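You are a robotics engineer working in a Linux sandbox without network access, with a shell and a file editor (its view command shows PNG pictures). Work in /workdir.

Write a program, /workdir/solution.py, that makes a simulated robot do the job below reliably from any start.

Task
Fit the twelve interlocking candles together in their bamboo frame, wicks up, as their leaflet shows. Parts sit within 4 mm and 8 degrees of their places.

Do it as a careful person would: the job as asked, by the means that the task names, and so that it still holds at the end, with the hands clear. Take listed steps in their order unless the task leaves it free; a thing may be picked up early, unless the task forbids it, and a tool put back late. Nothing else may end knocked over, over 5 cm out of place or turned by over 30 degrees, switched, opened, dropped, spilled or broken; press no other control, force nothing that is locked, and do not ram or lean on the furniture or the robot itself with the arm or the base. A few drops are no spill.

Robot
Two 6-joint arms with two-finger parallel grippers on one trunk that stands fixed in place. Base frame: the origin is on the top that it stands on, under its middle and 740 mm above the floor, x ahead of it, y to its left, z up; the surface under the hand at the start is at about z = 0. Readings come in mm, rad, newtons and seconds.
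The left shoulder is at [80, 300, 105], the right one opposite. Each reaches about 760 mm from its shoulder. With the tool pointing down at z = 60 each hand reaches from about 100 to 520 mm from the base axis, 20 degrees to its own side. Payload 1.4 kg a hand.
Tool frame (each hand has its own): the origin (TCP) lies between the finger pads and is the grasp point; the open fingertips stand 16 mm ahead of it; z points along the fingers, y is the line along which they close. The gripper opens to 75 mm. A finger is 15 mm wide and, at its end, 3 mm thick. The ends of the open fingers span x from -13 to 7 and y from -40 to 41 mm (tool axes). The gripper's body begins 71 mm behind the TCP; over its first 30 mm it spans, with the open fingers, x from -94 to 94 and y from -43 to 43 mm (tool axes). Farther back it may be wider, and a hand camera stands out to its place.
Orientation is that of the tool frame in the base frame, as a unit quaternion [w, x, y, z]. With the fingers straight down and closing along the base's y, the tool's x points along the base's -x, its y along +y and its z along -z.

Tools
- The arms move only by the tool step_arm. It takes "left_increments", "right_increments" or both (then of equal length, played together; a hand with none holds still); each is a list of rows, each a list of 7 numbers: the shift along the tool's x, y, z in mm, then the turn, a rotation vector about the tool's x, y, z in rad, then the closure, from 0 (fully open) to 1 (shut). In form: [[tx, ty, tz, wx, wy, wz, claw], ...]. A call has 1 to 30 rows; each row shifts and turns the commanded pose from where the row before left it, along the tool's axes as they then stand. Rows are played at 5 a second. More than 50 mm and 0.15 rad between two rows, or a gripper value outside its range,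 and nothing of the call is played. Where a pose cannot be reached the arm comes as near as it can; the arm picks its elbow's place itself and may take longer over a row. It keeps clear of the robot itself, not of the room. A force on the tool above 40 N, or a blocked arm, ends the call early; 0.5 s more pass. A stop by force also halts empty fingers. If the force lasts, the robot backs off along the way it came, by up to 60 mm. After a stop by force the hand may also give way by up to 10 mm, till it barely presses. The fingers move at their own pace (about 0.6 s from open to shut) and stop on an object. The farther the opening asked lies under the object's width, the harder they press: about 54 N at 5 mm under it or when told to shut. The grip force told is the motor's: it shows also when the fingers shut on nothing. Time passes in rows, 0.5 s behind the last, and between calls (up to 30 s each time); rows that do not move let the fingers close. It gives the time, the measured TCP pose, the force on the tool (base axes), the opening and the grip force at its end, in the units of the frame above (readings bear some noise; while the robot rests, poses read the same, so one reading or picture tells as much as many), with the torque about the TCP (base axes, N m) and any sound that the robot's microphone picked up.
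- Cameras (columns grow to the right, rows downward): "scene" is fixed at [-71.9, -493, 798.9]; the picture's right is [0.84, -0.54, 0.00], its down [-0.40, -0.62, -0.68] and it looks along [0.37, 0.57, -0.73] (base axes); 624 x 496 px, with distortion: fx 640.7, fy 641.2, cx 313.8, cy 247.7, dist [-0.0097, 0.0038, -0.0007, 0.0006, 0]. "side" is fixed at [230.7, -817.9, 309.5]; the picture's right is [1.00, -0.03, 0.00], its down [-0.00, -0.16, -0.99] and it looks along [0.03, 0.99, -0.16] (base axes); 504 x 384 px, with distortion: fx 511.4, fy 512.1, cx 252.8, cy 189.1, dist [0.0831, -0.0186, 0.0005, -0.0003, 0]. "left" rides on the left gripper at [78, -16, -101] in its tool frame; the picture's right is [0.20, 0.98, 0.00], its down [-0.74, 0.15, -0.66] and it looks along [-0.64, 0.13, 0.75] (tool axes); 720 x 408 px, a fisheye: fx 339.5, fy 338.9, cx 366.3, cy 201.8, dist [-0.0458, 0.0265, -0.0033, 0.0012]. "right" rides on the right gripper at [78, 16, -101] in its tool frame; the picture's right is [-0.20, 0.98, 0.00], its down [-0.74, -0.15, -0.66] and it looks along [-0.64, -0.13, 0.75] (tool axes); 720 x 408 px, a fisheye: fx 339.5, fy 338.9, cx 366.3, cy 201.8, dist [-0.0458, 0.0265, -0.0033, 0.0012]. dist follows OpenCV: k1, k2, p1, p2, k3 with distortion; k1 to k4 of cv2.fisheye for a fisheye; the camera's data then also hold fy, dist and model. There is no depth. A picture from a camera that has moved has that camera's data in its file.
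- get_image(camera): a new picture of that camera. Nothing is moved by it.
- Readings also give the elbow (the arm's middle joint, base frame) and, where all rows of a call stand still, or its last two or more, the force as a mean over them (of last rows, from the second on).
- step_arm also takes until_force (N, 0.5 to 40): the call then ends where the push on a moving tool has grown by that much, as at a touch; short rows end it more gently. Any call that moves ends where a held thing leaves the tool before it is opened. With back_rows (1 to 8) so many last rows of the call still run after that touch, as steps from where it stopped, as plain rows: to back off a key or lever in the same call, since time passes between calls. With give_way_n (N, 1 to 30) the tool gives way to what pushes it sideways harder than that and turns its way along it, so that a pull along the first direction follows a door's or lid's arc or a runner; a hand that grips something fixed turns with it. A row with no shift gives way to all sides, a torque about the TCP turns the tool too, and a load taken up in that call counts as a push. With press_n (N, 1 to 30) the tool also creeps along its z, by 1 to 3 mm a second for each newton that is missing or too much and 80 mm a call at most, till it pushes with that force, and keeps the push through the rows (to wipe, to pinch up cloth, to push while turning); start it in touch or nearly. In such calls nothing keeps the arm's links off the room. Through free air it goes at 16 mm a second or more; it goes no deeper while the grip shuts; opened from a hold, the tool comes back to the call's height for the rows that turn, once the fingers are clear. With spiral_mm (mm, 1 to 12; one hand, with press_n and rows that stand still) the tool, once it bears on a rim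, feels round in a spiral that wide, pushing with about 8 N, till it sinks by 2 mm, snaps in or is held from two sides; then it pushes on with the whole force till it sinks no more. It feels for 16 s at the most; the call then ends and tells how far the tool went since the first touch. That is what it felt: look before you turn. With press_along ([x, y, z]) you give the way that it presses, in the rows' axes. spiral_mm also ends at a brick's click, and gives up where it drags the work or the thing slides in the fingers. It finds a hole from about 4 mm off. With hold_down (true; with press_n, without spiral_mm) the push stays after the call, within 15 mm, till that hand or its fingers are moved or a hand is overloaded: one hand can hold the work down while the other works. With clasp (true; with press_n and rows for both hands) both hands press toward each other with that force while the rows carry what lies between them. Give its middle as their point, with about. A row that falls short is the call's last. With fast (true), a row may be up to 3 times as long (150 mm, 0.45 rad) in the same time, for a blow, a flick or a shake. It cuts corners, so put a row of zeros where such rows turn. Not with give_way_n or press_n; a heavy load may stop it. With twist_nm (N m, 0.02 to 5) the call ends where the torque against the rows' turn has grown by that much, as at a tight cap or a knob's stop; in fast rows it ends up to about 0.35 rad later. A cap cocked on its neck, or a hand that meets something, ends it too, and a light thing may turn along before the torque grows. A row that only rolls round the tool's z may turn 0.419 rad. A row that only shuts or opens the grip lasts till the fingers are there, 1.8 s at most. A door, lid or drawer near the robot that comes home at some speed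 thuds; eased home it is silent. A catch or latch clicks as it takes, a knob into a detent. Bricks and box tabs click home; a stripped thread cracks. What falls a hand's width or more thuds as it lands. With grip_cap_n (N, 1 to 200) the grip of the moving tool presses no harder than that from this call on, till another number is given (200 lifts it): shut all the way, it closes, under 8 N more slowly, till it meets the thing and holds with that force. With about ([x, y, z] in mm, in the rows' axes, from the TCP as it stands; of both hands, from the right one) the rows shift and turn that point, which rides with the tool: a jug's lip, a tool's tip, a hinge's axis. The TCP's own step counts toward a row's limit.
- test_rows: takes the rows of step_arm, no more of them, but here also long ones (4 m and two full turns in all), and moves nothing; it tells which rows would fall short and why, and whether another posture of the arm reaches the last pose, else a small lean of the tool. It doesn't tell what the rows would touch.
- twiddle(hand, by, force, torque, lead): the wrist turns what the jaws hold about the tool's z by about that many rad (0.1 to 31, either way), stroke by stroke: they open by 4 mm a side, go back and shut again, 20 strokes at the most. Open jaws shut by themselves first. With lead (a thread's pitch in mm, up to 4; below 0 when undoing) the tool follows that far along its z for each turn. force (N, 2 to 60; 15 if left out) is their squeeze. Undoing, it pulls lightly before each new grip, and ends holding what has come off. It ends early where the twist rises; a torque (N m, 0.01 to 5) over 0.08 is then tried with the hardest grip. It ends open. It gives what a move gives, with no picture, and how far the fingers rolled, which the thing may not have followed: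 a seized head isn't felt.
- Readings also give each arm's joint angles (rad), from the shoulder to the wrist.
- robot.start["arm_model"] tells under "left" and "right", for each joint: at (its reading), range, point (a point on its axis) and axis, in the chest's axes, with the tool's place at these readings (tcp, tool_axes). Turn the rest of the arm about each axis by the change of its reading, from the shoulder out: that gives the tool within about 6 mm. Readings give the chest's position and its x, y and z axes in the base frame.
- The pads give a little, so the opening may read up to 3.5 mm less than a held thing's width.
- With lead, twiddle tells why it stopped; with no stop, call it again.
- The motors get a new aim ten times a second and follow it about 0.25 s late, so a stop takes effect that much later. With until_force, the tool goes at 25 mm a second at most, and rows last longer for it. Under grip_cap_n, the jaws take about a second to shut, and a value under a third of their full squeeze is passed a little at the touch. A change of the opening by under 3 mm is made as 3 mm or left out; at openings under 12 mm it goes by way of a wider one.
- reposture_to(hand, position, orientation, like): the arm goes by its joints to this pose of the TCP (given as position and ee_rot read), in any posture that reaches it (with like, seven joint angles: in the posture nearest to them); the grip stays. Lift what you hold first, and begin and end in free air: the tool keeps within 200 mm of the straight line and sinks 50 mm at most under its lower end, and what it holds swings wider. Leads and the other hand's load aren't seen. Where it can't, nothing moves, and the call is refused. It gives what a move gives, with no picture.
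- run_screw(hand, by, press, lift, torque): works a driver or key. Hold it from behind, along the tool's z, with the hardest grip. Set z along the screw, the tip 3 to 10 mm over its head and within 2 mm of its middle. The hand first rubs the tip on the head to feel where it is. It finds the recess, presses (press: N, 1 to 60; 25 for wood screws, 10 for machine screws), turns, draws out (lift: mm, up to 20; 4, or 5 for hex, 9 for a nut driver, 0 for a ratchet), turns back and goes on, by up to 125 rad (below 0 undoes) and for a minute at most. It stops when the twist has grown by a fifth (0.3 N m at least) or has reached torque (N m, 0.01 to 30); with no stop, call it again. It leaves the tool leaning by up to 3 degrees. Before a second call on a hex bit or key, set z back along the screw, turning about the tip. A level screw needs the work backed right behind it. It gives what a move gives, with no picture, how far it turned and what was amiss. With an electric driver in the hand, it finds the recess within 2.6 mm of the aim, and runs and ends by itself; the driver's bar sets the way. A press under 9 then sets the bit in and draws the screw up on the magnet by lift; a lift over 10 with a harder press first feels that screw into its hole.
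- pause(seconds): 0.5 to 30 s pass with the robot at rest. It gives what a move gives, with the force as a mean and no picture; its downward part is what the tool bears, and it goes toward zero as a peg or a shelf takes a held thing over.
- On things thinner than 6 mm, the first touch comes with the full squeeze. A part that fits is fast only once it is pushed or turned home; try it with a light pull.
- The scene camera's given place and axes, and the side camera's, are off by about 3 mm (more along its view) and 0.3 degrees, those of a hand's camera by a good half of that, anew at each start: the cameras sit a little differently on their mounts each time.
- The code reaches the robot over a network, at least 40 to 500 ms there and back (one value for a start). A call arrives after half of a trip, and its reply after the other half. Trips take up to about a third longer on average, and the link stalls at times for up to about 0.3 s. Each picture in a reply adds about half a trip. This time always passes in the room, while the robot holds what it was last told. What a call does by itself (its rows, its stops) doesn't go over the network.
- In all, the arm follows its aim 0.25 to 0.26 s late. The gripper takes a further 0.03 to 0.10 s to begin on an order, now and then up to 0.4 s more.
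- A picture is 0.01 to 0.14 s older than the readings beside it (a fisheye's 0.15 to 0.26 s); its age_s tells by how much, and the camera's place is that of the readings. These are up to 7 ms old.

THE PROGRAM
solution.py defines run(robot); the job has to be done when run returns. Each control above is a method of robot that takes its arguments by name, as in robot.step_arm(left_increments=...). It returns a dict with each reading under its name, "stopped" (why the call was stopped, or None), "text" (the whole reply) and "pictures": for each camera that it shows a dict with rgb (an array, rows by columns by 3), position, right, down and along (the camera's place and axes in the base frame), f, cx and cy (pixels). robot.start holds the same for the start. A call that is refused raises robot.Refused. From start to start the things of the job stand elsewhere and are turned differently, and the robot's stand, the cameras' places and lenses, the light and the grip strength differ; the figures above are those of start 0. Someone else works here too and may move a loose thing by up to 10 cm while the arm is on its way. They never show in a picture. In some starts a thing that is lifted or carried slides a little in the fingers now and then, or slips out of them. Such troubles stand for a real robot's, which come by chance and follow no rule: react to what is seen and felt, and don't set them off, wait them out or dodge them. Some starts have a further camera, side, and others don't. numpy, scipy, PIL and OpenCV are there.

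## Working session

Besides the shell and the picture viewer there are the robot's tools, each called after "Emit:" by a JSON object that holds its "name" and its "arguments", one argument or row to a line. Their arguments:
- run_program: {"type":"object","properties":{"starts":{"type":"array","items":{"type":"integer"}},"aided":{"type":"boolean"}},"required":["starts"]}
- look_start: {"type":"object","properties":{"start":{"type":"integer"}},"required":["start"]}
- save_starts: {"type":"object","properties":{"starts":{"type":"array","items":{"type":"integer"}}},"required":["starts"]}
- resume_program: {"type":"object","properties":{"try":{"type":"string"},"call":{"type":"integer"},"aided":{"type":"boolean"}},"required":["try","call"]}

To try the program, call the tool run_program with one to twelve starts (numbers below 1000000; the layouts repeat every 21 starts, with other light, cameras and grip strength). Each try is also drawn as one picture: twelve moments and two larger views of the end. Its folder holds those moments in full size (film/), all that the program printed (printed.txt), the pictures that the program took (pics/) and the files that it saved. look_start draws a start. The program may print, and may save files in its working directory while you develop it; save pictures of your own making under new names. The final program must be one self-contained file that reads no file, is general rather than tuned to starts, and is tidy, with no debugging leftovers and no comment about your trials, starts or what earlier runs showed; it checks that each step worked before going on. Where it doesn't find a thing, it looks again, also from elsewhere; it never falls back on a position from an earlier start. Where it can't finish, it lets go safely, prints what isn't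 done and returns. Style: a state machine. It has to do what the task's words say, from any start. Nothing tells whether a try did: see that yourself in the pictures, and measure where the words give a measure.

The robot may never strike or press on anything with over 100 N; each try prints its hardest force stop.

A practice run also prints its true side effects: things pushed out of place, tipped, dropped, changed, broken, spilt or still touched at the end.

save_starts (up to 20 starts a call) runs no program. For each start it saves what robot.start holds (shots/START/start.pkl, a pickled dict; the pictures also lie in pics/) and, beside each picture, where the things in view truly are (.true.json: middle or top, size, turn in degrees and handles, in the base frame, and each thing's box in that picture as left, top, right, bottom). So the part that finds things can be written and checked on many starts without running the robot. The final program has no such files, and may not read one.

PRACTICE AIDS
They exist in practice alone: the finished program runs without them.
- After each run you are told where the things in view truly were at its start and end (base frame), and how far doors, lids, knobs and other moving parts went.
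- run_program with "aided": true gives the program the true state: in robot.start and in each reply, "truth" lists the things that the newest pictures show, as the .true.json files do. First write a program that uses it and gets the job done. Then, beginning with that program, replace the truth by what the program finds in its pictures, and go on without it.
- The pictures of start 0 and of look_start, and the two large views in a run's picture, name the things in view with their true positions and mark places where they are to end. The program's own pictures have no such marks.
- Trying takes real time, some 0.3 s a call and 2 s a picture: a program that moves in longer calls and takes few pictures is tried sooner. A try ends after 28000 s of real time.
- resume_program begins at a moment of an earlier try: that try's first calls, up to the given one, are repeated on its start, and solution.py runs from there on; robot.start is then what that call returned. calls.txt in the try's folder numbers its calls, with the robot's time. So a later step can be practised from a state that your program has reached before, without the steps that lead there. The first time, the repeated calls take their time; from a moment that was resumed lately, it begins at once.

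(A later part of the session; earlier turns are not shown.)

```bash
cd /workdir && cat src/d_arm.py src/e_find.py
```

```text
# ---------------------------------------------------------------- the arms

JOINTS = [0, 1, 3, 4, 5, 6]
UPRIGHT = np.array([0.0, 0.4, 1.3, math.pi - 1.7, math.pi / 2, 0.0])
TOOL_DOWN = turn("y", math.pi)
FULL_OPENING = 75.0


def hinge(point, axis, angle):
    result = np.eye(4)
    i, j = (axis + 1) % 3, (axis + 2) % 3
    result[i, i] = result[j, j] = math.cos(angle)
    result[j, i] = math.sin(angle)
    result[i, j] = -result[j, i]
    result[:3, 3] = point - result[:3, :3] @ point
    return result


def ball_chain(a, b, count, radius):
    return np.c_[np.linspace(a, b, count), np.full(count, radius)]


def moved_balls(p, balls):
    return np.c_[apply(p, balls[:, :3]), balls[:, 3]]


@functools.lru_cache(maxsize=None)
def hand_balls(side, opening):
    """Balls (x, y, z, radius) that cover the hand, in the tool's axes."""
    camera = -17 if side == "left" else 17
    chains = [ball_chain((-44, 0, -190), (-44, 0, -110), 4, 36), ball_chain((0, camera / 3, -118), (60, camera, -115), 4, 10),
              [(86, camera, -111, 20)], *(ball_chain((-78, y, -86), (-10, y, -86), 3, 20) for y in (-30, 0, 30))]
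    for z, back, thickness in (*FINGER, (2.0, -16.5, 5.1)):
        for y in (opening / 2, opening / 2 + thickness):
            chains += [ball_chain((back, sign * y, z), (FINGER_FRONT, sign * y, z), 2 + int(-back / 25), 0) for sign in (-1, 1)]
    return np.vstack(chains)


class Linkage:
    """An arm's ideal geometry, told from the posture UPRIGHT, in which the tool points straight down."""
    AXES = (2, 1, 1, 1, 0, 2)

    def __init__(self, start, side):
        model = start["arm_model"][side]
        moved = pose(start["chest position"], np.array(start["chest axes"], float).T)
        self.limits = np.array(model["range"], float)[JOINTS]
        points, self.signs = [], np.zeros(6)
        for i, joint in enumerate(JOINTS):
            point, axis = np.array(model["point"][joint], float), unit(np.array(model["axis"][joint], float))
            points.append(apply(moved, point))
            self.signs[i] = np.sign((moved[:3, :3] @ axis)[self.AXES[i]])
            moved = moved @ pose(point, rotation(axis * (UPRIGHT[i] - model["at"][joint]))) @ pose(-point)
        self.points = np.array(points)
        self.points[:, 1] = self.points[0, 1]
        self.points[4:] = (self.points[5, 0], self.points[0, 1], self.points[4, 2])
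        self.tool = pose(apply(moved, model["tcp"])) @ TOOL_DOWN
        self.base = self.points[0]
        shoulder, elbow, pitch, wrist = self.points[1:5]
        self.balls = [(1, ball_chain(shoulder, elbow, 7, 42)), (2, ball_chain(elbow + (10, 0, 60), pitch, 7, 40)),
                      (3, ball_chain(wrist + (45, 0, 0), wrist + (78, 0, 0), 2, 42))]

    def links(self, angles):
        """How each link has moved from where it is in the posture UPRIGHT."""
        result, moved = [], np.eye(4)
        for point, axis, angle in zip(self.points, self.AXES, self.signs * (angles - UPRIGHT)):
            moved = moved @ hinge(point, axis, angle)
            result.append(moved)
        return result

    def forward(self, angles):
        return self.links(angles)[-1] @ self.tool

    def solve(self, tool):
        """The joint angles for a pose of the tool, whatever the joints' limits; None if it is too far."""
        moved = tool @ inverse(self.tool)
        shoulder, elbow, pitch, wrist = self.points[1:5]
        way = apply(moved, wrist) - self.base
        swing = math.atan2(way[1], way[0])
        moved = hinge(self.base, 2, -swing) @ moved
        lean, side = math.atan2(moved[0, 2], moved[2, 2]), -math.asin(np.clip(moved[1, 2], -1, 1))
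        roll = math.atan2(moved[1, 0], moved[1, 1])
        plane = lambda vector: complex(vector[2], vector[0])
        upper, fore = plane(elbow - shoulder), plane(pitch - elbow)
        span = plane(apply(moved, wrist) - shoulder) - plane(wrist - pitch) * np.exp(1j * lean)
        cosine = (abs(span) ** 2 - abs(upper) ** 2 - abs(fore) ** 2) / (2 * abs(upper) * abs(fore))
        if abs(cosine) > 1:
            return None
        bend = math.acos(cosine) - np.angle(fore / upper)
        lift = np.angle(span / (upper + fore * np.exp(1j * bend)))
        return UPRIGHT + self.signs * np.array([swing, lift, bend, lean - lift - bend, side, roll])

    def twists(self, angles, point):
        """How a pose at this point is nudged by a turn of each joint (6 by 6)."""
        columns = []
        for moved, origin, axis, sign in zip(self.links(angles), self.points, self.AXES, self.signs):
            direction = moved[:3, axis] * sign
            columns.append(np.r_[np.cross(direction, point - apply(moved, origin)), direction])
        return np.array(columns).T


class Stopped(Exception):
    """A move ended early."""


class Arm:
    """One arm, driven by its true joint angles as far as they are known.

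    errors holds what the readings miss: six joint offsets, and the shift and the tilt of the arm's foot.
    play is what the last picture showed beyond that. lens is the camera's pose in the tool's axes.
    """
    ERROR_SPREAD = np.r_[np.array([1.2, 1.5, 1.5, 3.0, 3.0, 2.0]) * DEG, 10.0, 10.0, 3.0, 1.0 * DEG, 1.0 * DEG]
    PLAY_SPREAD = np.array([0.2, 0.15, 0.15, 0.2, 0.3, 0.3]) * DEG
    RUN_UP = np.array([0.014, 0.014, 0.024, -0.024, 0.024, 0.03])

    def __init__(self, robot, side):
        self.robot, self.side = robot, side
        self.linkage = Linkage(robot.start, side)
        self.errors, self.play = np.zeros(len(self.ERROR_SPREAD)), np.zeros(6)
        self.read(robot.start)
        self.command, self.closure = self.measured.copy(), 1 - self.width / FULL_OPENING
        self.lens, self.lag, self.lag_doubt = None, np.zeros(6), 3.0

    def read(self, reply):
        w, *vector = unit(np.array(reply[self.side + "_ee_rot"], float))
        size = np.linalg.norm(vector)
        self.reading = pose(reply[self.side + "_position"], rotation(np.array(vector) / size * 2 * math.atan2(size, w)))
        self.measured = self.linkage.solve(self.reading)
        self.width = float(reply[self.side + "_width"])
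        self.force = np.array(reply[self.side + "_ft_force"], float)

    def foot(self):
        """Takes the ideal arm to where it truly stands."""
        base = self.linkage.base
        return pose(base + self.errors[6:9], rotation(np.r_[self.errors[9:11], 0.0])) @ pose(-base)

    def foot_place(self):
        return self.linkage.base[:2] + self.errors[6:8]

    def angles(self):
        return self.measured + self.errors[:6] + self.play

    def tool(self, angles=None):
        return self.foot() @ self.linkage.forward(self.angles() if angles is None else angles)

    def error_slopes(self, angles):
        """How the camera's pose is nudged by each of the errors."""
        eye = (self.tool(angles) @ self.lens)[:3, 3]
        tilts = [np.r_[np.cross(axis, eye - self.linkage.base), axis] for axis in np.eye(3)[:2]]
        return np.c_[self.linkage.twists(angles, apply(inverse(self.foot()), eye)), np.eye(6)[:, :3], np.array(tilts).T]

    def view_of(self, picture):
        view = View(picture)
        view.pose = self.lens
        view.mask_gripper(self.width)
        view.pose = self.tool() @ self.lens
        return view

    def balls(self, angles, opening):
        """Balls that cover the arm and its hand."""
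        links = self.linkage.links(angles)
        parts = [moved_balls(links[link], balls) for link, balls in self.linkage.balls]
        parts.append(moved_balls(links[-1] @ self.linkage.tool, hand_balls(self.side, round(opening))))
        return moved_balls(self.foot(), np.vstack(parts))

    def calibrate(self, picture):
        """Finds the camera's place on the hand from where the open fingers lie in its picture."""
        view = View(picture)
        view.pose = inverse(self.reading) @ view.pose
        fingers = Body("fingers", FingersShape(self.width), np.eye(4))
        fit = Fit(view, [fingers], block_diag(FIXED, spread(2.0, 0.0)), reaches=WIDE)
        self.lens = view.pose
        return fit.support["fingers"] > 0.6

    def slack(self, angles):
        """How far the joint that is nearest to its end still is from it."""
        read = angles - self.errors[:6]
        return min((read - self.linkage.limits[:, 0]).min(), (self.linkage.limits[:, 1] - read).min())

    def solve(self, tool, margin=0.03):
        """True joint angles for a pose of the tool, or None if the joints don't allow it."""
        angles = self.linkage.solve(inverse(self.foot()) @ tool)
        return angles if angles is not None and self.slack(angles) >= margin else None

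    def solve_leaning(self, tool, margin=0.03):
        """Like solve, but leans the tool outward as far as the wrist needs it."""
        way = tool[:3, 3] - self.linkage.base
        axis = unit(np.array([way[1], -way[0], 0.0]))
        for lean in np.arange(0, 46, 1.5) * DEG:
            angles = self.solve(nudged(tool, np.r_[0, 0, 0, axis * lean]), margin)
            if angles is not None:
                return angles
        return None

    def play_rows(self, commands, opening=None, **options):
        """Plays one row for each set of commanded joint angles; raises Stopped if that ends early."""
        if opening is not None:
            self.closure = float(np.clip(1 - opening / FULL_OPENING, 0, 1))
        for first in range(0, len(commands), 30):
            rows, before = [], self.linkage.forward(self.command)
            for self.command in commands[first:first + 30]:
                after = self.linkage.forward(self.command)
                step = inverse(before) @ after
                rows.append([*map(float, step[:3, 3]), *map(float, rotation_vector(step[:3, :3])), self.closure])
                before = after
            reply = self.robot.step_arm(**{self.side + "_increments": rows}, **options)
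            self.read(reply)
            trouble = reply["stopped"] or next((key for key in reply if "out of reach" in key), None)
            if trouble:
                self.command = self.measured.copy()
                raise Stopped(trouble)

    def rows_through(self, commands, pace):
        """Cuts the way through these commanded joint angles into rows of at most pace mm."""
        rows, before = [], self.command
        for after in commands:
            after = np.clip(after, self.linkage.limits[:, 0] + 0.004, self.linkage.limits[:, 1] - 0.004)
            count = 1
            while True:
                part = np.linspace(before, after, count + 1)
                poses = [self.linkage.forward(angles) for angles in part]
                steps = np.array([difference(b, a) for a, b in zip(poses, poses[1:])])
                excess = max(np.linalg.norm(steps[:, :3], axis=1).max() / pace, np.linalg.norm(steps[:, 3:], axis=1).max() / 0.14)
                if excess <= 1:
                    break
                count = max(count + 1, int(count * excess))
            rows += list(part[1:])
            before = after
        return rows

    def command_for(self, angles):
        """The joint angles to command for the arm to come to these true ones."""
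        read = angles - self.errors[:6] - self.play
        command = self.linkage.solve(nudged(self.linkage.forward(read), self.lag))
        return read if command is None else command

    def move(self, way, opening=None):
        """Goes through these true joint angles."""
        self.play_rows(self.rows_through([self.command_for(angles) for angles in way], 45.0), opening)

    def settle(self, way, opening=None):
        """Goes through these true joint angles and comes to rest at the last, as exactly as the arm can.

        Friction makes the joints trail. On average they trail by the same if they arrive from the same side, here
        the one from which they go on when the tool then sinks. Each arrival tells more about that lag."""
        aim, before = self.command_for(way[-1]), self.measured
        rows = self.rows_through([self.command_for(angles) for angles in way[:-1]] + [aim - self.RUN_UP], 45.0)
        self.play_rows(rows + [aim - share * self.RUN_UP for share in (1, 0.6, 0.3, 0)], opening)
        self.lag_doubt += 0.1 + min(4 * np.abs(self.measured - before).max(), 3.0)
        gain = self.lag_doubt / (self.lag_doubt + 1)
        self.lag = self.lag + gain * (difference(self.linkage.forward(self.command), self.reading) - self.lag)
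        self.lag_doubt *= 1 - gain

    def glide(self, tool, heights, opening=None):
        """Takes the tool straight up or down through these heights over a pose. Gives how far above the last it ends."""
        way = [self.solve_leaning(raised(tool, height), 0.01) for height in heights]
        self.play_rows(self.rows_through([self.command_for(angles) for angles in way if angles is not None], 40.0), opening)
        return self.tool()[2, 3] - tool[2, 3] - heights[-1]

    def set_opening(self, opening):
        self.play_rows([self.command], opening)



# ---------------------------------------------------------------- finding parts in a picture

# Each part's colour against the table's, as View.tint tells it.
COLOURS = {
    "yellow": (-0.2, 0.27, -0.78), "white": (0.22, 0.08, 0.03), "grey": (-0.38, 0.01, 0.15), "purple": (-0.15, 0.28, 0.22),
    "teal": (-0.25, -0.44, 0.37), "pink": (0.0, 0.36, -0.02), "green": (-0.5, -0.07, -0.33), "orange": (-0.3, 0.53, -0.66),
    "blue": (-0.35, -0.16, 0.56), "brown": (-0.64, 0.32, -0.26), "red": (-0.55, 0.75, -0.32), "black": (-0.82, 0.08, 0.06),
    "frame": (-0.33, 0.31, -0.46),
}
SHADE = np.array([-1.0, 0.05, -0.2], np.float32)


def likeness(tint, name, shade=0.0):
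    """How well these colours pass for the part's, 0 to 1. They may be darker by the shade, and glare pales them."""
    colour = np.array(COLOURS[name], np.float32)
    off, depth = tint - colour, np.linalg.norm(colour[1:])
    off = off - np.clip(-off[..., :1], 0.0, shade) * SHADE
    along = off[..., 1:] @ colour[1:] / depth
    across = (off[..., 1] * colour[2] - off[..., 2] * colour[1]) / depth
    return np.exp(-0.5 * ((off[..., 0] / 0.33) ** 2 + (along / (0.03 + 0.26 * depth)) ** 2 + (across / (0.04 + 0.09 * depth)) ** 2))


def is_table(tint):
    return (np.abs(tint[..., 0] + 0.15) < 0.65) & (np.abs(tint[..., 1] + 0.015) < 0.06) & (np.abs(tint[..., 2] + 0.02) < 0.14)


def colour_match(view, body, others=()):
    """How well what shows of the body has its colour, 0 to 1; undecided if too little of it shows."""
    points = apply(body.pose, body.shape.swatches)
    keep = view.shows(view.project(points))
    for other in others:
        keep &= ~other.hides(view.eye, points)
    if keep.sum() < 5:
        return 0.11
    return float(np.percentile(likeness(sample(view.tint, view.project(points[keep])), body.name, 0.6), 65))


def shows_whole(view, body, others=()):
    """Whether enough of the body shows to tell it from others, and its turn: of a candle, the whole top."""
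    points = apply(body.pose, body.shape.top)
    keep = view.shows(view.project(points))
    for other in others:
        keep &= ~other.hides(view.eye, points)
    return keep.mean() > (0.5 if body.name == "frame" else 0.94)


def search(view, body, yaws, radius, others=()):
    """The body turned by one of the yaws and shifted within the radius, so that its edges match the picture best."""
    stride = 1.7 * np.linalg.norm(body.middle() - view.eye) / view.focal[0]
    span = np.arange(-round(radius / stride), round(radius / stride) + 1) * stride
    shifts = level_grid(span, span, 0.0).reshape(-1, 3)
    shifts = shifts[np.linalg.norm(shifts, axis=1) <= radius + stride / 2]
    rows, columns = view.usable.shape
    best, best_score = None, 0.0
    for yaw in yaws:
        trial = body.at(nudged(body.pose, (0, 0, 0, 0, 0, yaw)))
        points, tangents = visible_edges(view, trial, others)
        if len(points) < 30:
            continue
        thin = 1 + len(points) // 200
        world, pixels, normals, _ = image_edges(view, trial, points[::thin], tangents[::thin])
        slopes = view.project(world[:, None] + np.eye(3)) - pixels[:, None]
        moved = (pixels[:, None] + 0.5 + shifts @ slopes).astype(np.int32)
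        direction = np.round(np.arctan2(normals[:, 1], normals[:, 0]) * 8 / math.pi).astype(np.int32) % 8
        cells = (direction[:, None] * rows + np.clip(moved[..., 1], 0, rows - 1)) * columns + np.clip(moved[..., 0], 0, columns - 1)
        scores = thin * view.response.ravel()[cells].sum(axis=0)
        if scores.max() > best_score:
            best, best_score = body.at(pose(shifts[scores.argmax()]) @ trial.pose), scores.max()
    return best


def confirm(view, body, others=(), loose=1.0, least=0.1):
    """Fits the body alone, which changes its pose. Gives the share of its edges that were found, and their number."""
    fit = Fit(view, [body], block_diag(spread(4.0, 1.5 * DEG * loose, 5 * DEG, 4.0 * loose), FIXED), others=others, reaches=MIDDLING)
    return (fit.support[body.name] if colour_match(view, body, others) > least else 0.0), fit.count[body.name]


def track(view, body, others=(), radius=6.0, loose=1.0):
    """The body as the view shows it near its expected pose, or None."""
    for found in (body.at(body.pose), None):
        found = found or search(view, body, np.array([-5, 0, 5]) * DEG, radius, others)
        if found:
            support, count = confirm(view, found, others, loose, 0.003)
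            if support > 0.68 and count >= 60:
                return found
    return None


def colour_spots(view, name, apart=True):
    """Places where the picture has a big enough patch of the part's colour, best first; if apart, with table round it."""
    size, level = (21, FRAME_HEIGHT) if name == "frame" else (7, HEIGHT)
    tint, shown = view.from_above(level)
    like = likeness(tint, name) * shown
    share = cv2.blur(like, (size, size))
    merit = np.where(share > 0.22, 2 + share - cv2.blur(like, (3 * size, 3 * size)), 0.0)
    if apart:
        bare = cv2.blur(np.float32(is_table(tint) & shown), (3 * size + 2, 3 * size + 2))
        merit = np.where(bare > 0.18, merit + 0.5 * bare * (merit > 0), 0.0)
    spots = []
    while len(spots) < 3 and merit.max() > 0:
        i, j = np.unravel_index(merit.argmax(), merit.shape)
        spots.append(np.array([TABLE_XS[i], TABLE_YS[j], level]))
        merit[np.hypot(TABLE_XS[:, None] - TABLE_XS[i], TABLE_YS - TABLE_YS[j]) < 6 * size] = 0
    return spots


def best_turn(view, body, others=(), loose=1.0):
    """The best of the body's quarter turns on the spot, with its support. (None, 0) if none of them shows."""
    best, best_support = None, 0.0
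    for angle in [0] if body.name == "frame" else [0, 90, 180, 270]:
        found = search(view, body, (angle + np.array([-4, 0, 4])) * DEG, 8.0 if body.name == "frame" else 3.0, others)
        if found:
            support, count = confirm(view, found, others, loose)
            if support > best_support and count >= 100:
                best, best_support = found, support
    return best, best_support


def detect(view, body, spot, others=(), loose=1.0):
    """The body standing upright near the spot, turned in any way, with its support."""
    yaws, radius = (np.arange(0, 180, 4), 55.0) if body.name == "frame" else (np.arange(0, 360, 7.5), 18.0)
    rough = search(view, body.at(flat_pose(*spot[:2], 0.0)), yaws * DEG, radius, others)
    return best_turn(view, rough, others, loose) if rough else (None, 0.0)


def grain_side(view, frame):
    """Above zero if the dark streak in the frame's floor lies on the side of its +y, below zero if on the other."""
    floor = apply(frame.pose, level_grid(np.arange(-55, 56), (-26, -17, -9, 9, 17, 26), FRAME_FLOOR))
    pixels = view.project(floor)
    tint = sample(view.tint, pixels)
    rows = (view.shows(pixels) & (likeness(tint, "frame") > 0.1)).all(axis=1)
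    return float((tint[rows, :, 0] @ (-1, 2, -1, 1, -2, 1)).sum() / np.linalg.norm(frame.middle() - view.eye))


def find_held(view, candle, tool, hold):
    """The pose in the tool's axes of the candle between the fingers, near where it was held before, or None."""
    axes = block_diag(tool[:3, :3], tool[:3, :3])
    for slide, swing, reaches in ((1.2, 0.7, MIDDLING), (4.0, 6.0, WIDE)):
        found = candle.at(tool @ between_pads(hold))
        covariance = axes @ np.diag([slide, 0.3, slide, 0.25 * DEG, swing * DEG, 0.25 * DEG]) ** 2 @ axes.T
        if Fit(view, [found], block_diag(covariance, FIXED), reaches=reaches).support[candle.name] > 0.5:
            return inverse(tool) @ found.pose
    return None


def between_pads(hold):
    """The nearest pose, in the tool's axes, that a candle can have when the pads press on two of its sides."""
    across = np.abs(hold[1, :3]).argmax()
    axes = hold[:3, :3].copy()
    axes[1, :] = axes[:, across] = 0.0
    axes[1, across] = np.sign(hold[1, across])
    result = pose(hold[:3, 3], axes)
    result[1, 3] -= apply(result, (0, 0, HEIGHT / 2))[1]
    return result
```

```bash
cd /workdir && cat src/f_map.py src/g_room.py src/h_plan.py
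```

```text
# ---------------------------------------------------------------- the map of the parts

PLANAR = [0, 1, 5]


def fit_floor(view, body):
    """The error that is left in a fitted pose however many edges it has, since edges are never seen quite true."""
    way = body.middle() - view.eye
    pixel, size = np.linalg.norm(way) / view.focal[0], body.shape.box[1, 1] - body.shape.box[0, 1]
    depth = 0.3 * pixel / size * way
    return block_diag(np.outer(depth, depth) + (0.2 * pixel) ** 2 * np.eye(3), (0.3 * pixel / size) ** 2 * np.eye(3))


class Map:
    """Where the parts stand and what the arms' readings miss, in one Kalman filter."""

    def __init__(self, arms):
        self.arms = arms
        self.frame = Body("frame", FrameShape())
        self.candles = {name: Body(name, CandleShape(sides)) for name, sides in CANDLES.items()}
        self.bodies = [*self.candles.values(), self.frame]
        self.placed = []
        size = len(Arm.ERROR_SPREAD)
        self.rows = {arm: np.arange(size) + i * size for i, arm in enumerate(arms)}
        self.rows.update({body: np.arange(3) + len(arms) * size + 3 * i for i, body in enumerate(self.bodies)})
        self.covariance = np.diag(np.r_[np.tile(Arm.ERROR_SPREAD, len(arms)), np.ones(3 * len(self.bodies))] ** 2)

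    def known(self):
        return [body for body in self.bodies if body.pose is not None]

    def put(self, body, where, shift=60.0, yaw=20 * DEG):
        """Starts the body's estimate afresh."""
        body.pose, rows = where, self.rows[body]
        self.covariance[rows, :] = self.covariance[:, rows] = 0.0
        self.covariance[rows, rows] = np.array([shift, shift, yaw]) ** 2

    def loosen(self, bodies, shift, yaw):
        """Allows for these bodies having moved as one."""
        effect = np.zeros((len(self.covariance), 3))
        for body in bodies:
            x, y = body.pose[:2, 3] - bodies[0].pose[:2, 3]
            effect[self.rows[body]] = np.array([(1, 0, -y), (0, 1, x), (0, 0, 1)]) * (shift, shift, yaw)
        self.covariance += effect @ effect.T

    def doubt(self, arm, measured):
        """How unsure the height and the tilt of the arm's camera are: about 1 once the arm is well known."""
        slopes = arm.error_slopes(measured + arm.errors[:6])
        variance = np.diag(slopes @ self.covariance[np.ix_(self.rows[arm], self.rows[arm])] @ slopes.T)
        return float(np.clip(math.sqrt(max(variance[2] / 16, variance[3:5].max() / (1.5 * DEG) ** 2)), 1.0, 4.0))

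    def absorb(self, arm, measured, view, carried=()):
        """Finds the parts in a picture that the arm took at these joint readings, and learns from them.

        What it carries is given in the tool's axes. Gives the names of the parts that were seen.
        Afterwards the view holds its camera's fitted pose."""
        view.pose = arm.tool(measured + arm.errors[:6]) @ arm.lens
        loose, seen = self.doubt(arm, measured), {}
        in_hand = [body.name for body in carried]
        for group in (self.candles.values(), [self.frame]):
            hiding = [body.at(view.pose @ inverse(arm.lens) @ body.pose) for body in carried]
            for body in group:
                if body.name not in in_hand:
                    others = [seen.get(other, other) for other in self.known() if other is not body] + hiding
                    found = self.locate(view, body, others, loose)
                    if found:
                        seen[body] = found
            if seen:
                fit, slopes = self.fit(arm, measured, view, seen, hiding, arm.errors)
        if seen:
            self.update(fit, slopes)
            arm.play = arm.linkage.solve(inverse(arm.foot()) @ view.pose @ inverse(arm.lens)) - measured - arm.errors[:6]
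        return [body.name for body in seen]

    def locate(self, view, body, others, loose):
        """The body as the view shows it: near its place on the map, or else wherever its colour is."""
        if body.pose is not None and np.linalg.norm(body.middle() - view.eye) < 480:
            found = track(view, body, others, loose=loose)
            if found and (body.name in self.placed or body is self.frame or not shows_whole(view, found, others)
                          or np.linalg.norm(body.middle() - view.eye) > 0.8 * body.told_from):
                return found
            if found:
                found, support = best_turn(view, found, others, loose)
                if found and not self.has_rival(view, found, support, others, loose):
                    return self.adopt(view, body, found, loose)
                body.pose = None
        for spot in colour_spots(view, body.name) if body.name not in self.placed else ():
            clear = [other for other in others if np.linalg.norm(other.middle()[:2] - spot[:2]) > 25 or other.name == "frame"]
            found, support = detect(view, body, spot, clear, loose)
            if (support > (0.66 if body is self.frame else 0.74) and shows_whole(view, found, clear)
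                    and not self.has_rival(view, found, support, clear, loose)):
                return self.adopt(view, body, found, loose)
        return None

    def has_rival(self, view, found, support, others, loose):
        """Whether another candle explains better what was found."""
        merit = support + 0.1 * colour_match(view, found)
        for rival in self.candles.values() if found.name != "frame" else ():
            match = colour_match(view, rival.at(found.pose))
            if rival.name != found.name and match > 0.1:
                if best_turn(view, rival.at(found.pose), others, loose)[1] + 0.1 * match > merit:
                    return True
        return False

    def adopt(self, view, body, found, loose):
        """Takes a body that was found afresh onto the map, unless it is there already."""
        middle = view.on_level(view.project(found.middle()), body.shape.box[1, 2] / 2)[0]
        where = flat_pose(*middle[:2], yaw_of(found.pose))
        body.told_from = np.linalg.norm(middle - view.eye)
        if body.pose is not None:
            if body is self.frame and abs(wrap(yaw_of(where) - yaw_of(body.pose))) > math.pi / 2:
                where, found.pose = where @ turn("z", math.pi), found.pose @ turn("z", math.pi)
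            step = difference(where, body.pose)
            if np.linalg.norm(step[:3]) < 12 * loose ** 2 and np.linalg.norm(step[3:]) < 8 * DEG:
                return found
        if body is self.frame:
            for name in self.placed:
                self.put(self.candles[name], where @ slot(name), 5.0, 3 * DEG)
        self.put(body, where)
        return found

    def fit(self, arm, measured, view, seen, hiding, errors):
        """Fits the camera and the seen bodies together, starting from their single fits."""
        angles = measured + errors[:6]
        slopes = np.zeros((6 * len(seen) + 6, len(self.covariance)))
        for i, body in enumerate(seen):
            slopes[6 * i + np.array(PLANAR), self.rows[body]] = 1.0
        slopes[-6:, self.rows[arm]] = arm.error_slopes(angles)
        play = slopes[-6:, self.rows[arm][:6]] * Arm.PLAY_SPREAD
        covariance = slopes @ self.covariance @ slopes.T + block_diag(
            *(fit_floor(view, found) for found in seen.values()), play @ play.T + spread(0.4, 0.05 * DEG))
        priors = [body.pose for body in seen] + [arm.tool(angles) @ arm.lens]
        hiding = hiding + [body for body in self.known() if body not in seen]
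        return Fit(view, list(seen.values()), covariance, priors, hiding), slopes

    def update(self, fit, slopes):
        reach = self.covariance @ slopes.T
        step = reach @ fit.pull
        self.covariance -= reach @ fit.stiffness @ reach.T
        self.covariance = (self.covariance + self.covariance.T) / 2
        for arm in self.arms:
            arm.errors = arm.errors + step[self.rows[arm]]
            self.covariance[self.rows[arm], self.rows[arm]] += (0.02 * Arm.ERROR_SPREAD) ** 2
        for body in self.known():
            x, y, yaw = step[self.rows[body]]
            body.pose = nudged(body.pose, (x, y, 0, 0, 0, yaw))

    def allow_for_jostling(self):
        """Allows for the frame, and each candle in it, having been shifted a little."""
        inside = [self.candles[name] for name in self.placed]
        self.loosen([self.frame] + inside, 1.0, 0.5 * DEG)
        for candle in inside:
            self.loosen([candle], 0.5, 0.7 * DEG)

    def seat(self, candle):
        """The pose, close to the candle's own place, that leaves it the most room among what stands in the frame."""
        place = self.frame.pose @ slot(candle.name)
        near = [self.frame] + [self.candles[name] for name in self.placed
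                               if np.linalg.norm(self.candles[name].pose[:3, 3] - place[:3, 3]) < 1.6 * PITCH]
        shifts = level_grid(*[np.arange(-1.8, 1.9, 0.15)] * 2, 0.0).reshape(-1, 3)
        options = []
        for yaw in np.arange(-2, 2.1, 0.5) * DEG:
            rim = apply(place @ turn("z", yaw), np.c_[candle.shape.outline, np.full(len(candle.shape.outline), 8.0)])
            room = np.min([body.distance(rim + shifts[:, None]).min(axis=1) for body in near], axis=0)
            merit = np.minimum(room, 1.1) - 0.2 * (shifts ** 2).sum(axis=1) - 0.2 * (HALF * yaw) ** 2
            options.append((merit.max(), pose(shifts[merit.argmax()]) @ place @ turn("z", yaw)))
        return max(options, key=lambda option: option[0])[1]


# ---------------------------------------------------------------- what else is on and round the table

LEAFLET_LEAN, LEAFLET_HEIGHT, KIT_HEIGHT = 31 * DEG, 290.0, 125.0
LEVELS = np.arange(0.0, 420, 6)


class Room:
    """Keeps the arms off whatever is not bare table: the wall at the left, the leaflets that lean back at the far
    side, the other kit at the right, and the robot's own posts."""

    def __init__(self, views, bodies, arms):
        cells = level_grid(TABLE_XS, TABLE_YS, 0.0)
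        x, y = cells[..., 0], cells[..., 1]
        bare = np.zeros(x.shape, bool)
        for view in views:
            tint, shown = view.from_above(0.0)
            bare |= ndimage.binary_opening(is_table(tint) & shown, np.ones((3, 3)))
        labels, _ = ndimage.label(bare)
        bare = labels == np.bincount(labels[bare]).argmax()
        self.wall = self.find_wall(bare)
        beyond = y > np.polyval(self.wall, x)
        for body in bodies:
            bare |= body.distance(cells + (0, 0, 5)) < 10
        posts = np.zeros(x.shape)
        for centre, radius, height in [((0, 0), 52, 55), ((0, 0), 38, 420), *((arm.foot_place(), 46, 80) for arm in arms)]:
            posts = np.maximum(posts, height * (np.hypot(x - centre[0], y - centre[1]) < radius))
        plates = (x < 110) & (np.abs(y) > 185) | (np.hypot(x, y) < 75) | (x < 0)
        taken = ndimage.binary_opening(~bare & ~beyond & ~plates, np.ones((7, 7)))
        behind = np.cumsum(taken & (x > 480), axis=0) * CELL
        leaflets = np.minimum(behind / math.tan(LEAFLET_LEAN), LEAFLET_HEIGHT) * taken
        boards = np.zeros(x.shape, np.uint8)
        for outline in cv2.findContours(np.uint8(taken & (y < -70) & (x < 490)), cv2.RETR_EXTERNAL, cv2.CHAIN_APPROX_SIMPLE)[0]:
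            cv2.fillConvexPoly(boards, cv2.convexHull(outline), 1)
        kit = np.where(ndimage.binary_erosion(boards, iterations=2), KIT_HEIGHT, 25.0 * boards)
        self.heights = np.max([posts, leaflets, kit, 25.0 * taken, 3.0 * plates, 1000.0 * beyond], axis=0)
        solid = self.heights[..., None] > np.maximum(LEVELS, 5)
        self.field = (ndimage.distance_transform_edt(~solid, (CELL, CELL, LEVELS[1])) - CELL / 2).astype(np.float32)
        self.field[solid] = -ndimage.distance_transform_cdt(solid)[solid] * CELL

    @staticmethod
    def find_wall(bare):
        """The line y(x) along which the bare table ends at the left."""
        rows = np.flatnonzero((TABLE_XS > 120) & (TABLE_XS < 600) & bare.any(axis=1))
        xs, ys = TABLE_XS[rows], np.array([TABLE_YS[bare[row]].max() for row in rows]) + CELL / 2
        lines = [np.polyfit(xs[[a, b]], ys[[a, b]], 1) for a, b in itertools.combinations(range(0, len(xs), 8), 2)]
        on_line = max((np.abs(np.polyval(line, xs) - ys) < 4 for line in lines), key=np.sum)
        return np.polyfit(xs[on_line], ys[on_line], 1)

    def distance(self, points):
        place = (points - (TABLE_XS[0], TABLE_YS[0], 0.0)) / (CELL, CELL, LEVELS[1])
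        return ndimage.map_coordinates(self.field, place.T, order=1, mode="nearest")


# ---------------------------------------------------------------- grips and ways

GRIP_DEPTH, GRIP_WIDTH, RELEASE_OPENING, APPROACH_OPENING = 12.0, 2 * HALF, 41.0, 50.0
PICK_RISE, SLOT_RISE = GRIP_DEPTH + 16.0, HEIGHT + 5.0
TILTS = np.array([0, 8, -8, 16, -16, 24, 32]) * DEG
PARKED = {"left": np.array([0.0, -0.4, 1.95, 1.45, 1.57, 0.0]), "right": np.array([0.15, -0.4, 1.85, 1.45, 1.57, 0.0])}

Plan = collections.namedtuple("Plan", "arm key grip goal into_frame")


def grips(candle):
    """The tool's poses, in the candle's axes, that pinch it by two flat cheeks, just behind any knob on them."""
    result = {}
    for quarter, tilt in itertools.product(range(4), TILTS):
        turned = turn("z", quarter * math.pi / 2)
        knobs = [centre @ turned[:2, :2] for centre in candle.shape.knobs]
        setback = max([2.0] + [KNOB_RADIUS + 2.3 - x for x, y in knobs if abs(y) > HALF])
        corner = (-setback - GRIP_DEPTH * math.tan(max(tilt, 0)), 0, HEIGHT - GRIP_DEPTH + 11.7 * math.sin(max(-tilt, 0)))
        result[quarter, tilt] = turned @ pose(corner) @ turn("x", math.pi) @ turn("y", -tilt) @ pose((-FINGER_FRONT, 0, -FINGER_TIP))
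    return result


def ball_gap(first, second):
    return (np.linalg.norm(first[:, None, :3] - second[:, :3], axis=2) - first[:, 3:] - second[:, 3]).min()


class Planner:
    """Chooses arm, grip and way so that the arm keeps clear of everything."""

    def __init__(self, world, room):
        self.world, self.room = world, room
        self.banned = set()
        self.idle = {}
        self.refresh()

    def refresh(self, present=False):
        """Notes where the arms stand in each other's way: parked, or where they are now."""
        for arm, other in itertools.permutations(self.world.arms):
            self.idle[arm] = other.balls(other.angles() if present else PARKED[other.side], FULL_OPENING)[:40]

    def slack(self, arm, angles, opening, bodies, load=None, margin=2.0):
        """By how many mm the arm, with its load (points in the tool's axes), is clearer than it has to be."""
        balls = arm.balls(angles, opening)
        if load is not None:
            balls = np.vstack([balls, np.c_[apply(arm.tool(angles), load), np.zeros(len(load))]])
        hand = balls[16:]
        gaps = [(self.room.distance(balls[3:, :3]) - balls[3:, 3]).min() - 7, (hand[:, 2] - hand[:, 3]).min() - margin,
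                ball_gap(hand, balls[:6]) + 2, ball_gap(balls[:40], self.idle[arm]) - 25]
        low = hand[hand[:, 2] - hand[:, 3] < 75]
        for body in bodies if len(low) else ():
            if np.abs(low[:, :2] - body.pose[:2, 3]).max(axis=1).min() < body.shape.radius + 60:
                gaps.append((body.distance(low[:, :3]) - low[:, 3]).min() - margin)
        return min(gaps)

    def station(self, arm, tool, rises, opening, bodies):
        """How good it is for the tool to go straight down through these heights over a pose; below 0 if it can't."""
        postures = [arm.solve(raised(tool, rise), 0.06) for rise in rises]
        if any(angles is None for angles in postures):
            return -math.inf
        least = math.inf
        for angles in postures:
            least = min(least, self.slack(arm, angles, opening, bodies))
            if least < 0:
                return least
        return min(least, 12.0) + 25 * min(min(map(arm.slack, postures)) - 0.06, 0.1)

    def release_rise(self, arm, tool, bodies):
        """How far over its seat a candle has to be let go, for the fingers to stay over its neighbours."""
        tips = apply(tool, np.vstack([hand_balls(arm.side, opening)[:, :3] for opening in (GRIP_WIDTH - 2, RELEASE_OPENING)]))
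        tips = tips[tips[:, 2] < 80]
        return next((rise for rise in np.arange(0.5, 20, 0.5)
                     if all(body.distance(tips + rise * UP).min() > 1.2 for body in bodies)), 20.0)

    def picks(self, candle, where):
        """The merit of each way to take the candle at this pose, or to put it there."""
        bodies = [body for body in self.world.known() if body is not candle]
        for arm, (key, grip) in itertools.product(self.world.arms, grips(candle).items()):
            if (candle.name, arm.side, key) not in self.banned:
                yield arm, key, grip, self.pick_merit(arm, key, where @ grip, bodies)

    def pick_merit(self, arm, key, tool, bodies):
        return self.station(arm, tool, (PICK_RISE, 0.0), APPROACH_OPENING, bodies)

    def insertions(self, candle, goal):
        """The merit of each way to bring the candle into its place in the frame."""
        bodies = [body for body in self.world.known() if body is not candle]
        result = {}
        for arm, (key, grip) in itertools.product(self.world.arms, grips(candle).items()):
            merit = self.station(arm, goal @ grip, (SLOT_RISE, GRIP_DEPTH + 14.0), GRIP_WIDTH + 8, bodies)
            if merit >= 0 and (candle.name, arm.side, key) not in self.banned:
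                rise = self.release_rise(arm, goal @ grip, bodies)
                result[arm, key] = merit - 0.15 * rise - 0.2 * abs(key[1]) / DEG
        return result

    def choose(self, candle, active):
        """How to take the candle and where to: into the frame if any grip allows it, else to a better spot."""
        self.refresh()
        goal = self.world.frame.pose @ slot(candle.name)
        insertions = self.insertions(candle, goal)
        picks = [pick for pick in self.picks(candle, candle.pose) if pick[3] >= 0]
        direct = [(merit + insertions[arm, key] + (arm is active), Plan(arm, key, grip, goal, True))
                  for arm, key, grip, merit in picks if (arm, key) in insertions]
        if direct:
            return max(direct, key=lambda option: option[0])[1]
        return self.detour(candle, picks, insertions)

    def free_spots(self, candle):
        """Roomy spots on the table, those on the way from the candle to the frame first."""
        spots = level_grid(np.arange(150, 460, 20), np.arange(-140, 400, 20), HEIGHT / 2).reshape(-1, 3)
        room = np.min([self.room.distance(spots) - 15] + [body.distance(spots) for body in self.world.known() if body is not candle], axis=0)
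        way = np.linalg.norm(spots - candle.middle(), axis=1) + np.linalg.norm(spots - self.world.frame.middle(), axis=1)
        merit = np.where(room > 40, np.minimum(room, 65) - 0.08 * way, -math.inf)
        while merit.max() > -math.inf:
            spot = spots[merit.argmax()]
            merit[np.linalg.norm(spots - spot, axis=1) < 50] = -math.inf
            yield spot

    def detour(self, candle, picks, insertions):
        """A spot to set the candle down on, from which it can be taken again in a better way."""
        bodies = [body for body in self.world.known() if body is not candle]
        picks = sorted(picks, key=lambda pick: 0.2 * abs(pick[1][1]) / DEG - pick[3])[:8]
        seconds, all_grips = sorted(insertions, key=insertions.get, reverse=True)[:8], grips(candle)
        options = []
        for spot in self.free_spots(candle):
            for yaw in np.arange(0, 360, 20) * DEG:
                goal = flat_pose(*spot[:2], yaw)
                onward = None
                for arm, key, grip, merit in picks:
                    down = self.pick_merit(arm, key, goal @ grip, bodies)
                    if down >= 0:
                        if onward is None:
                            merits = [(self.pick_merit(a, k, goal @ all_grips[k], bodies), insertions[a, k]) for a, k in seconds]
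                            onward = max([first + second for first, second in merits if first >= 3], default=-50.0)
                        options.append((merit + down + onward - 0.2 * abs(key[1]) / DEG, Plan(arm, key, grip, goal, False)))
            if sum(merit > 0 for merit, _ in options) >= 12:
                break
        return max(options, key=lambda option: option[0])[1] if options else None

    def way_slack(self, arm, way, opening, bodies, load, margin):
        """The least slack along straight lines between these joint angles."""
        least = math.inf
        for a, b in zip(way, way[1:]):
            travel = np.linalg.norm(arm.balls(a, opening)[:, :3] - arm.balls(b, opening)[:, :3], axis=1).max()
            for angles in np.linspace(a, b, 2 + int(travel / 12)):
                least = min(least, self.slack(arm, angles, opening, bodies, load, margin))
        return least

    def route(self, arm, goal, opening, bodies, load=None):
        """Joint angles that lead up, across and down to the goal; None if no clear way is found."""
        self.refresh(present=True)
        start, options = arm.angles(), []
        floor = min(0.0, *(self.slack(arm, angles, opening, bodies, load) - 1.5 for angles in (start, goal)))
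        for height in (75, 100, 125, 150, 180):
            ends = [self.lifted(arm, angles, height) for angles in (start, goal)]
            upright = min(self.way_slack(arm, end, opening, bodies, load, 2.0) for end in ends)
            if upright >= floor:
                options.append(ends)
                if self.way_slack(arm, [ends[0][-1], ends[1][-1]], opening, bodies, load, 14.0) >= floor + 2:
                    return ends[0][1:] + ends[1][::-1]
        random = np.random.default_rng(0)
        for attempt in range(60 if options else 0):
            first, last = options[attempt % len(options)]
            a, b = first[-1], last[-1]
            drawn_in = np.r_[0, random.uniform(-0.2, 0.4), random.uniform(1.3, 2.0), random.uniform(1.0, 1.45), 0, 0]
            vias = [np.where(drawn_in != 0, drawn_in, a + share * (b - a)) for share in np.sort(random.uniform(0, 1, 2))]
            if self.way_slack(arm, [a, *vias, b], opening, bodies, load, 14.0) >= floor + 2:
                return first[1:] + vias + last[::-1]
        return None

    @staticmethod
    def lifted(arm, angles, height):
        """The joint angles by which the tool rises from a posture to this height, leaning if it has to."""
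        tool, way = arm.tool(angles), [angles]
        rise = height - tool[2, 3]
        for part in np.linspace(0, rise, 2 + int(rise / 20))[1:] if rise > 0 else ():
            higher = arm.solve_leaning(raised(tool, part))
            if higher is not None:
                way.append(higher)
        return way
```

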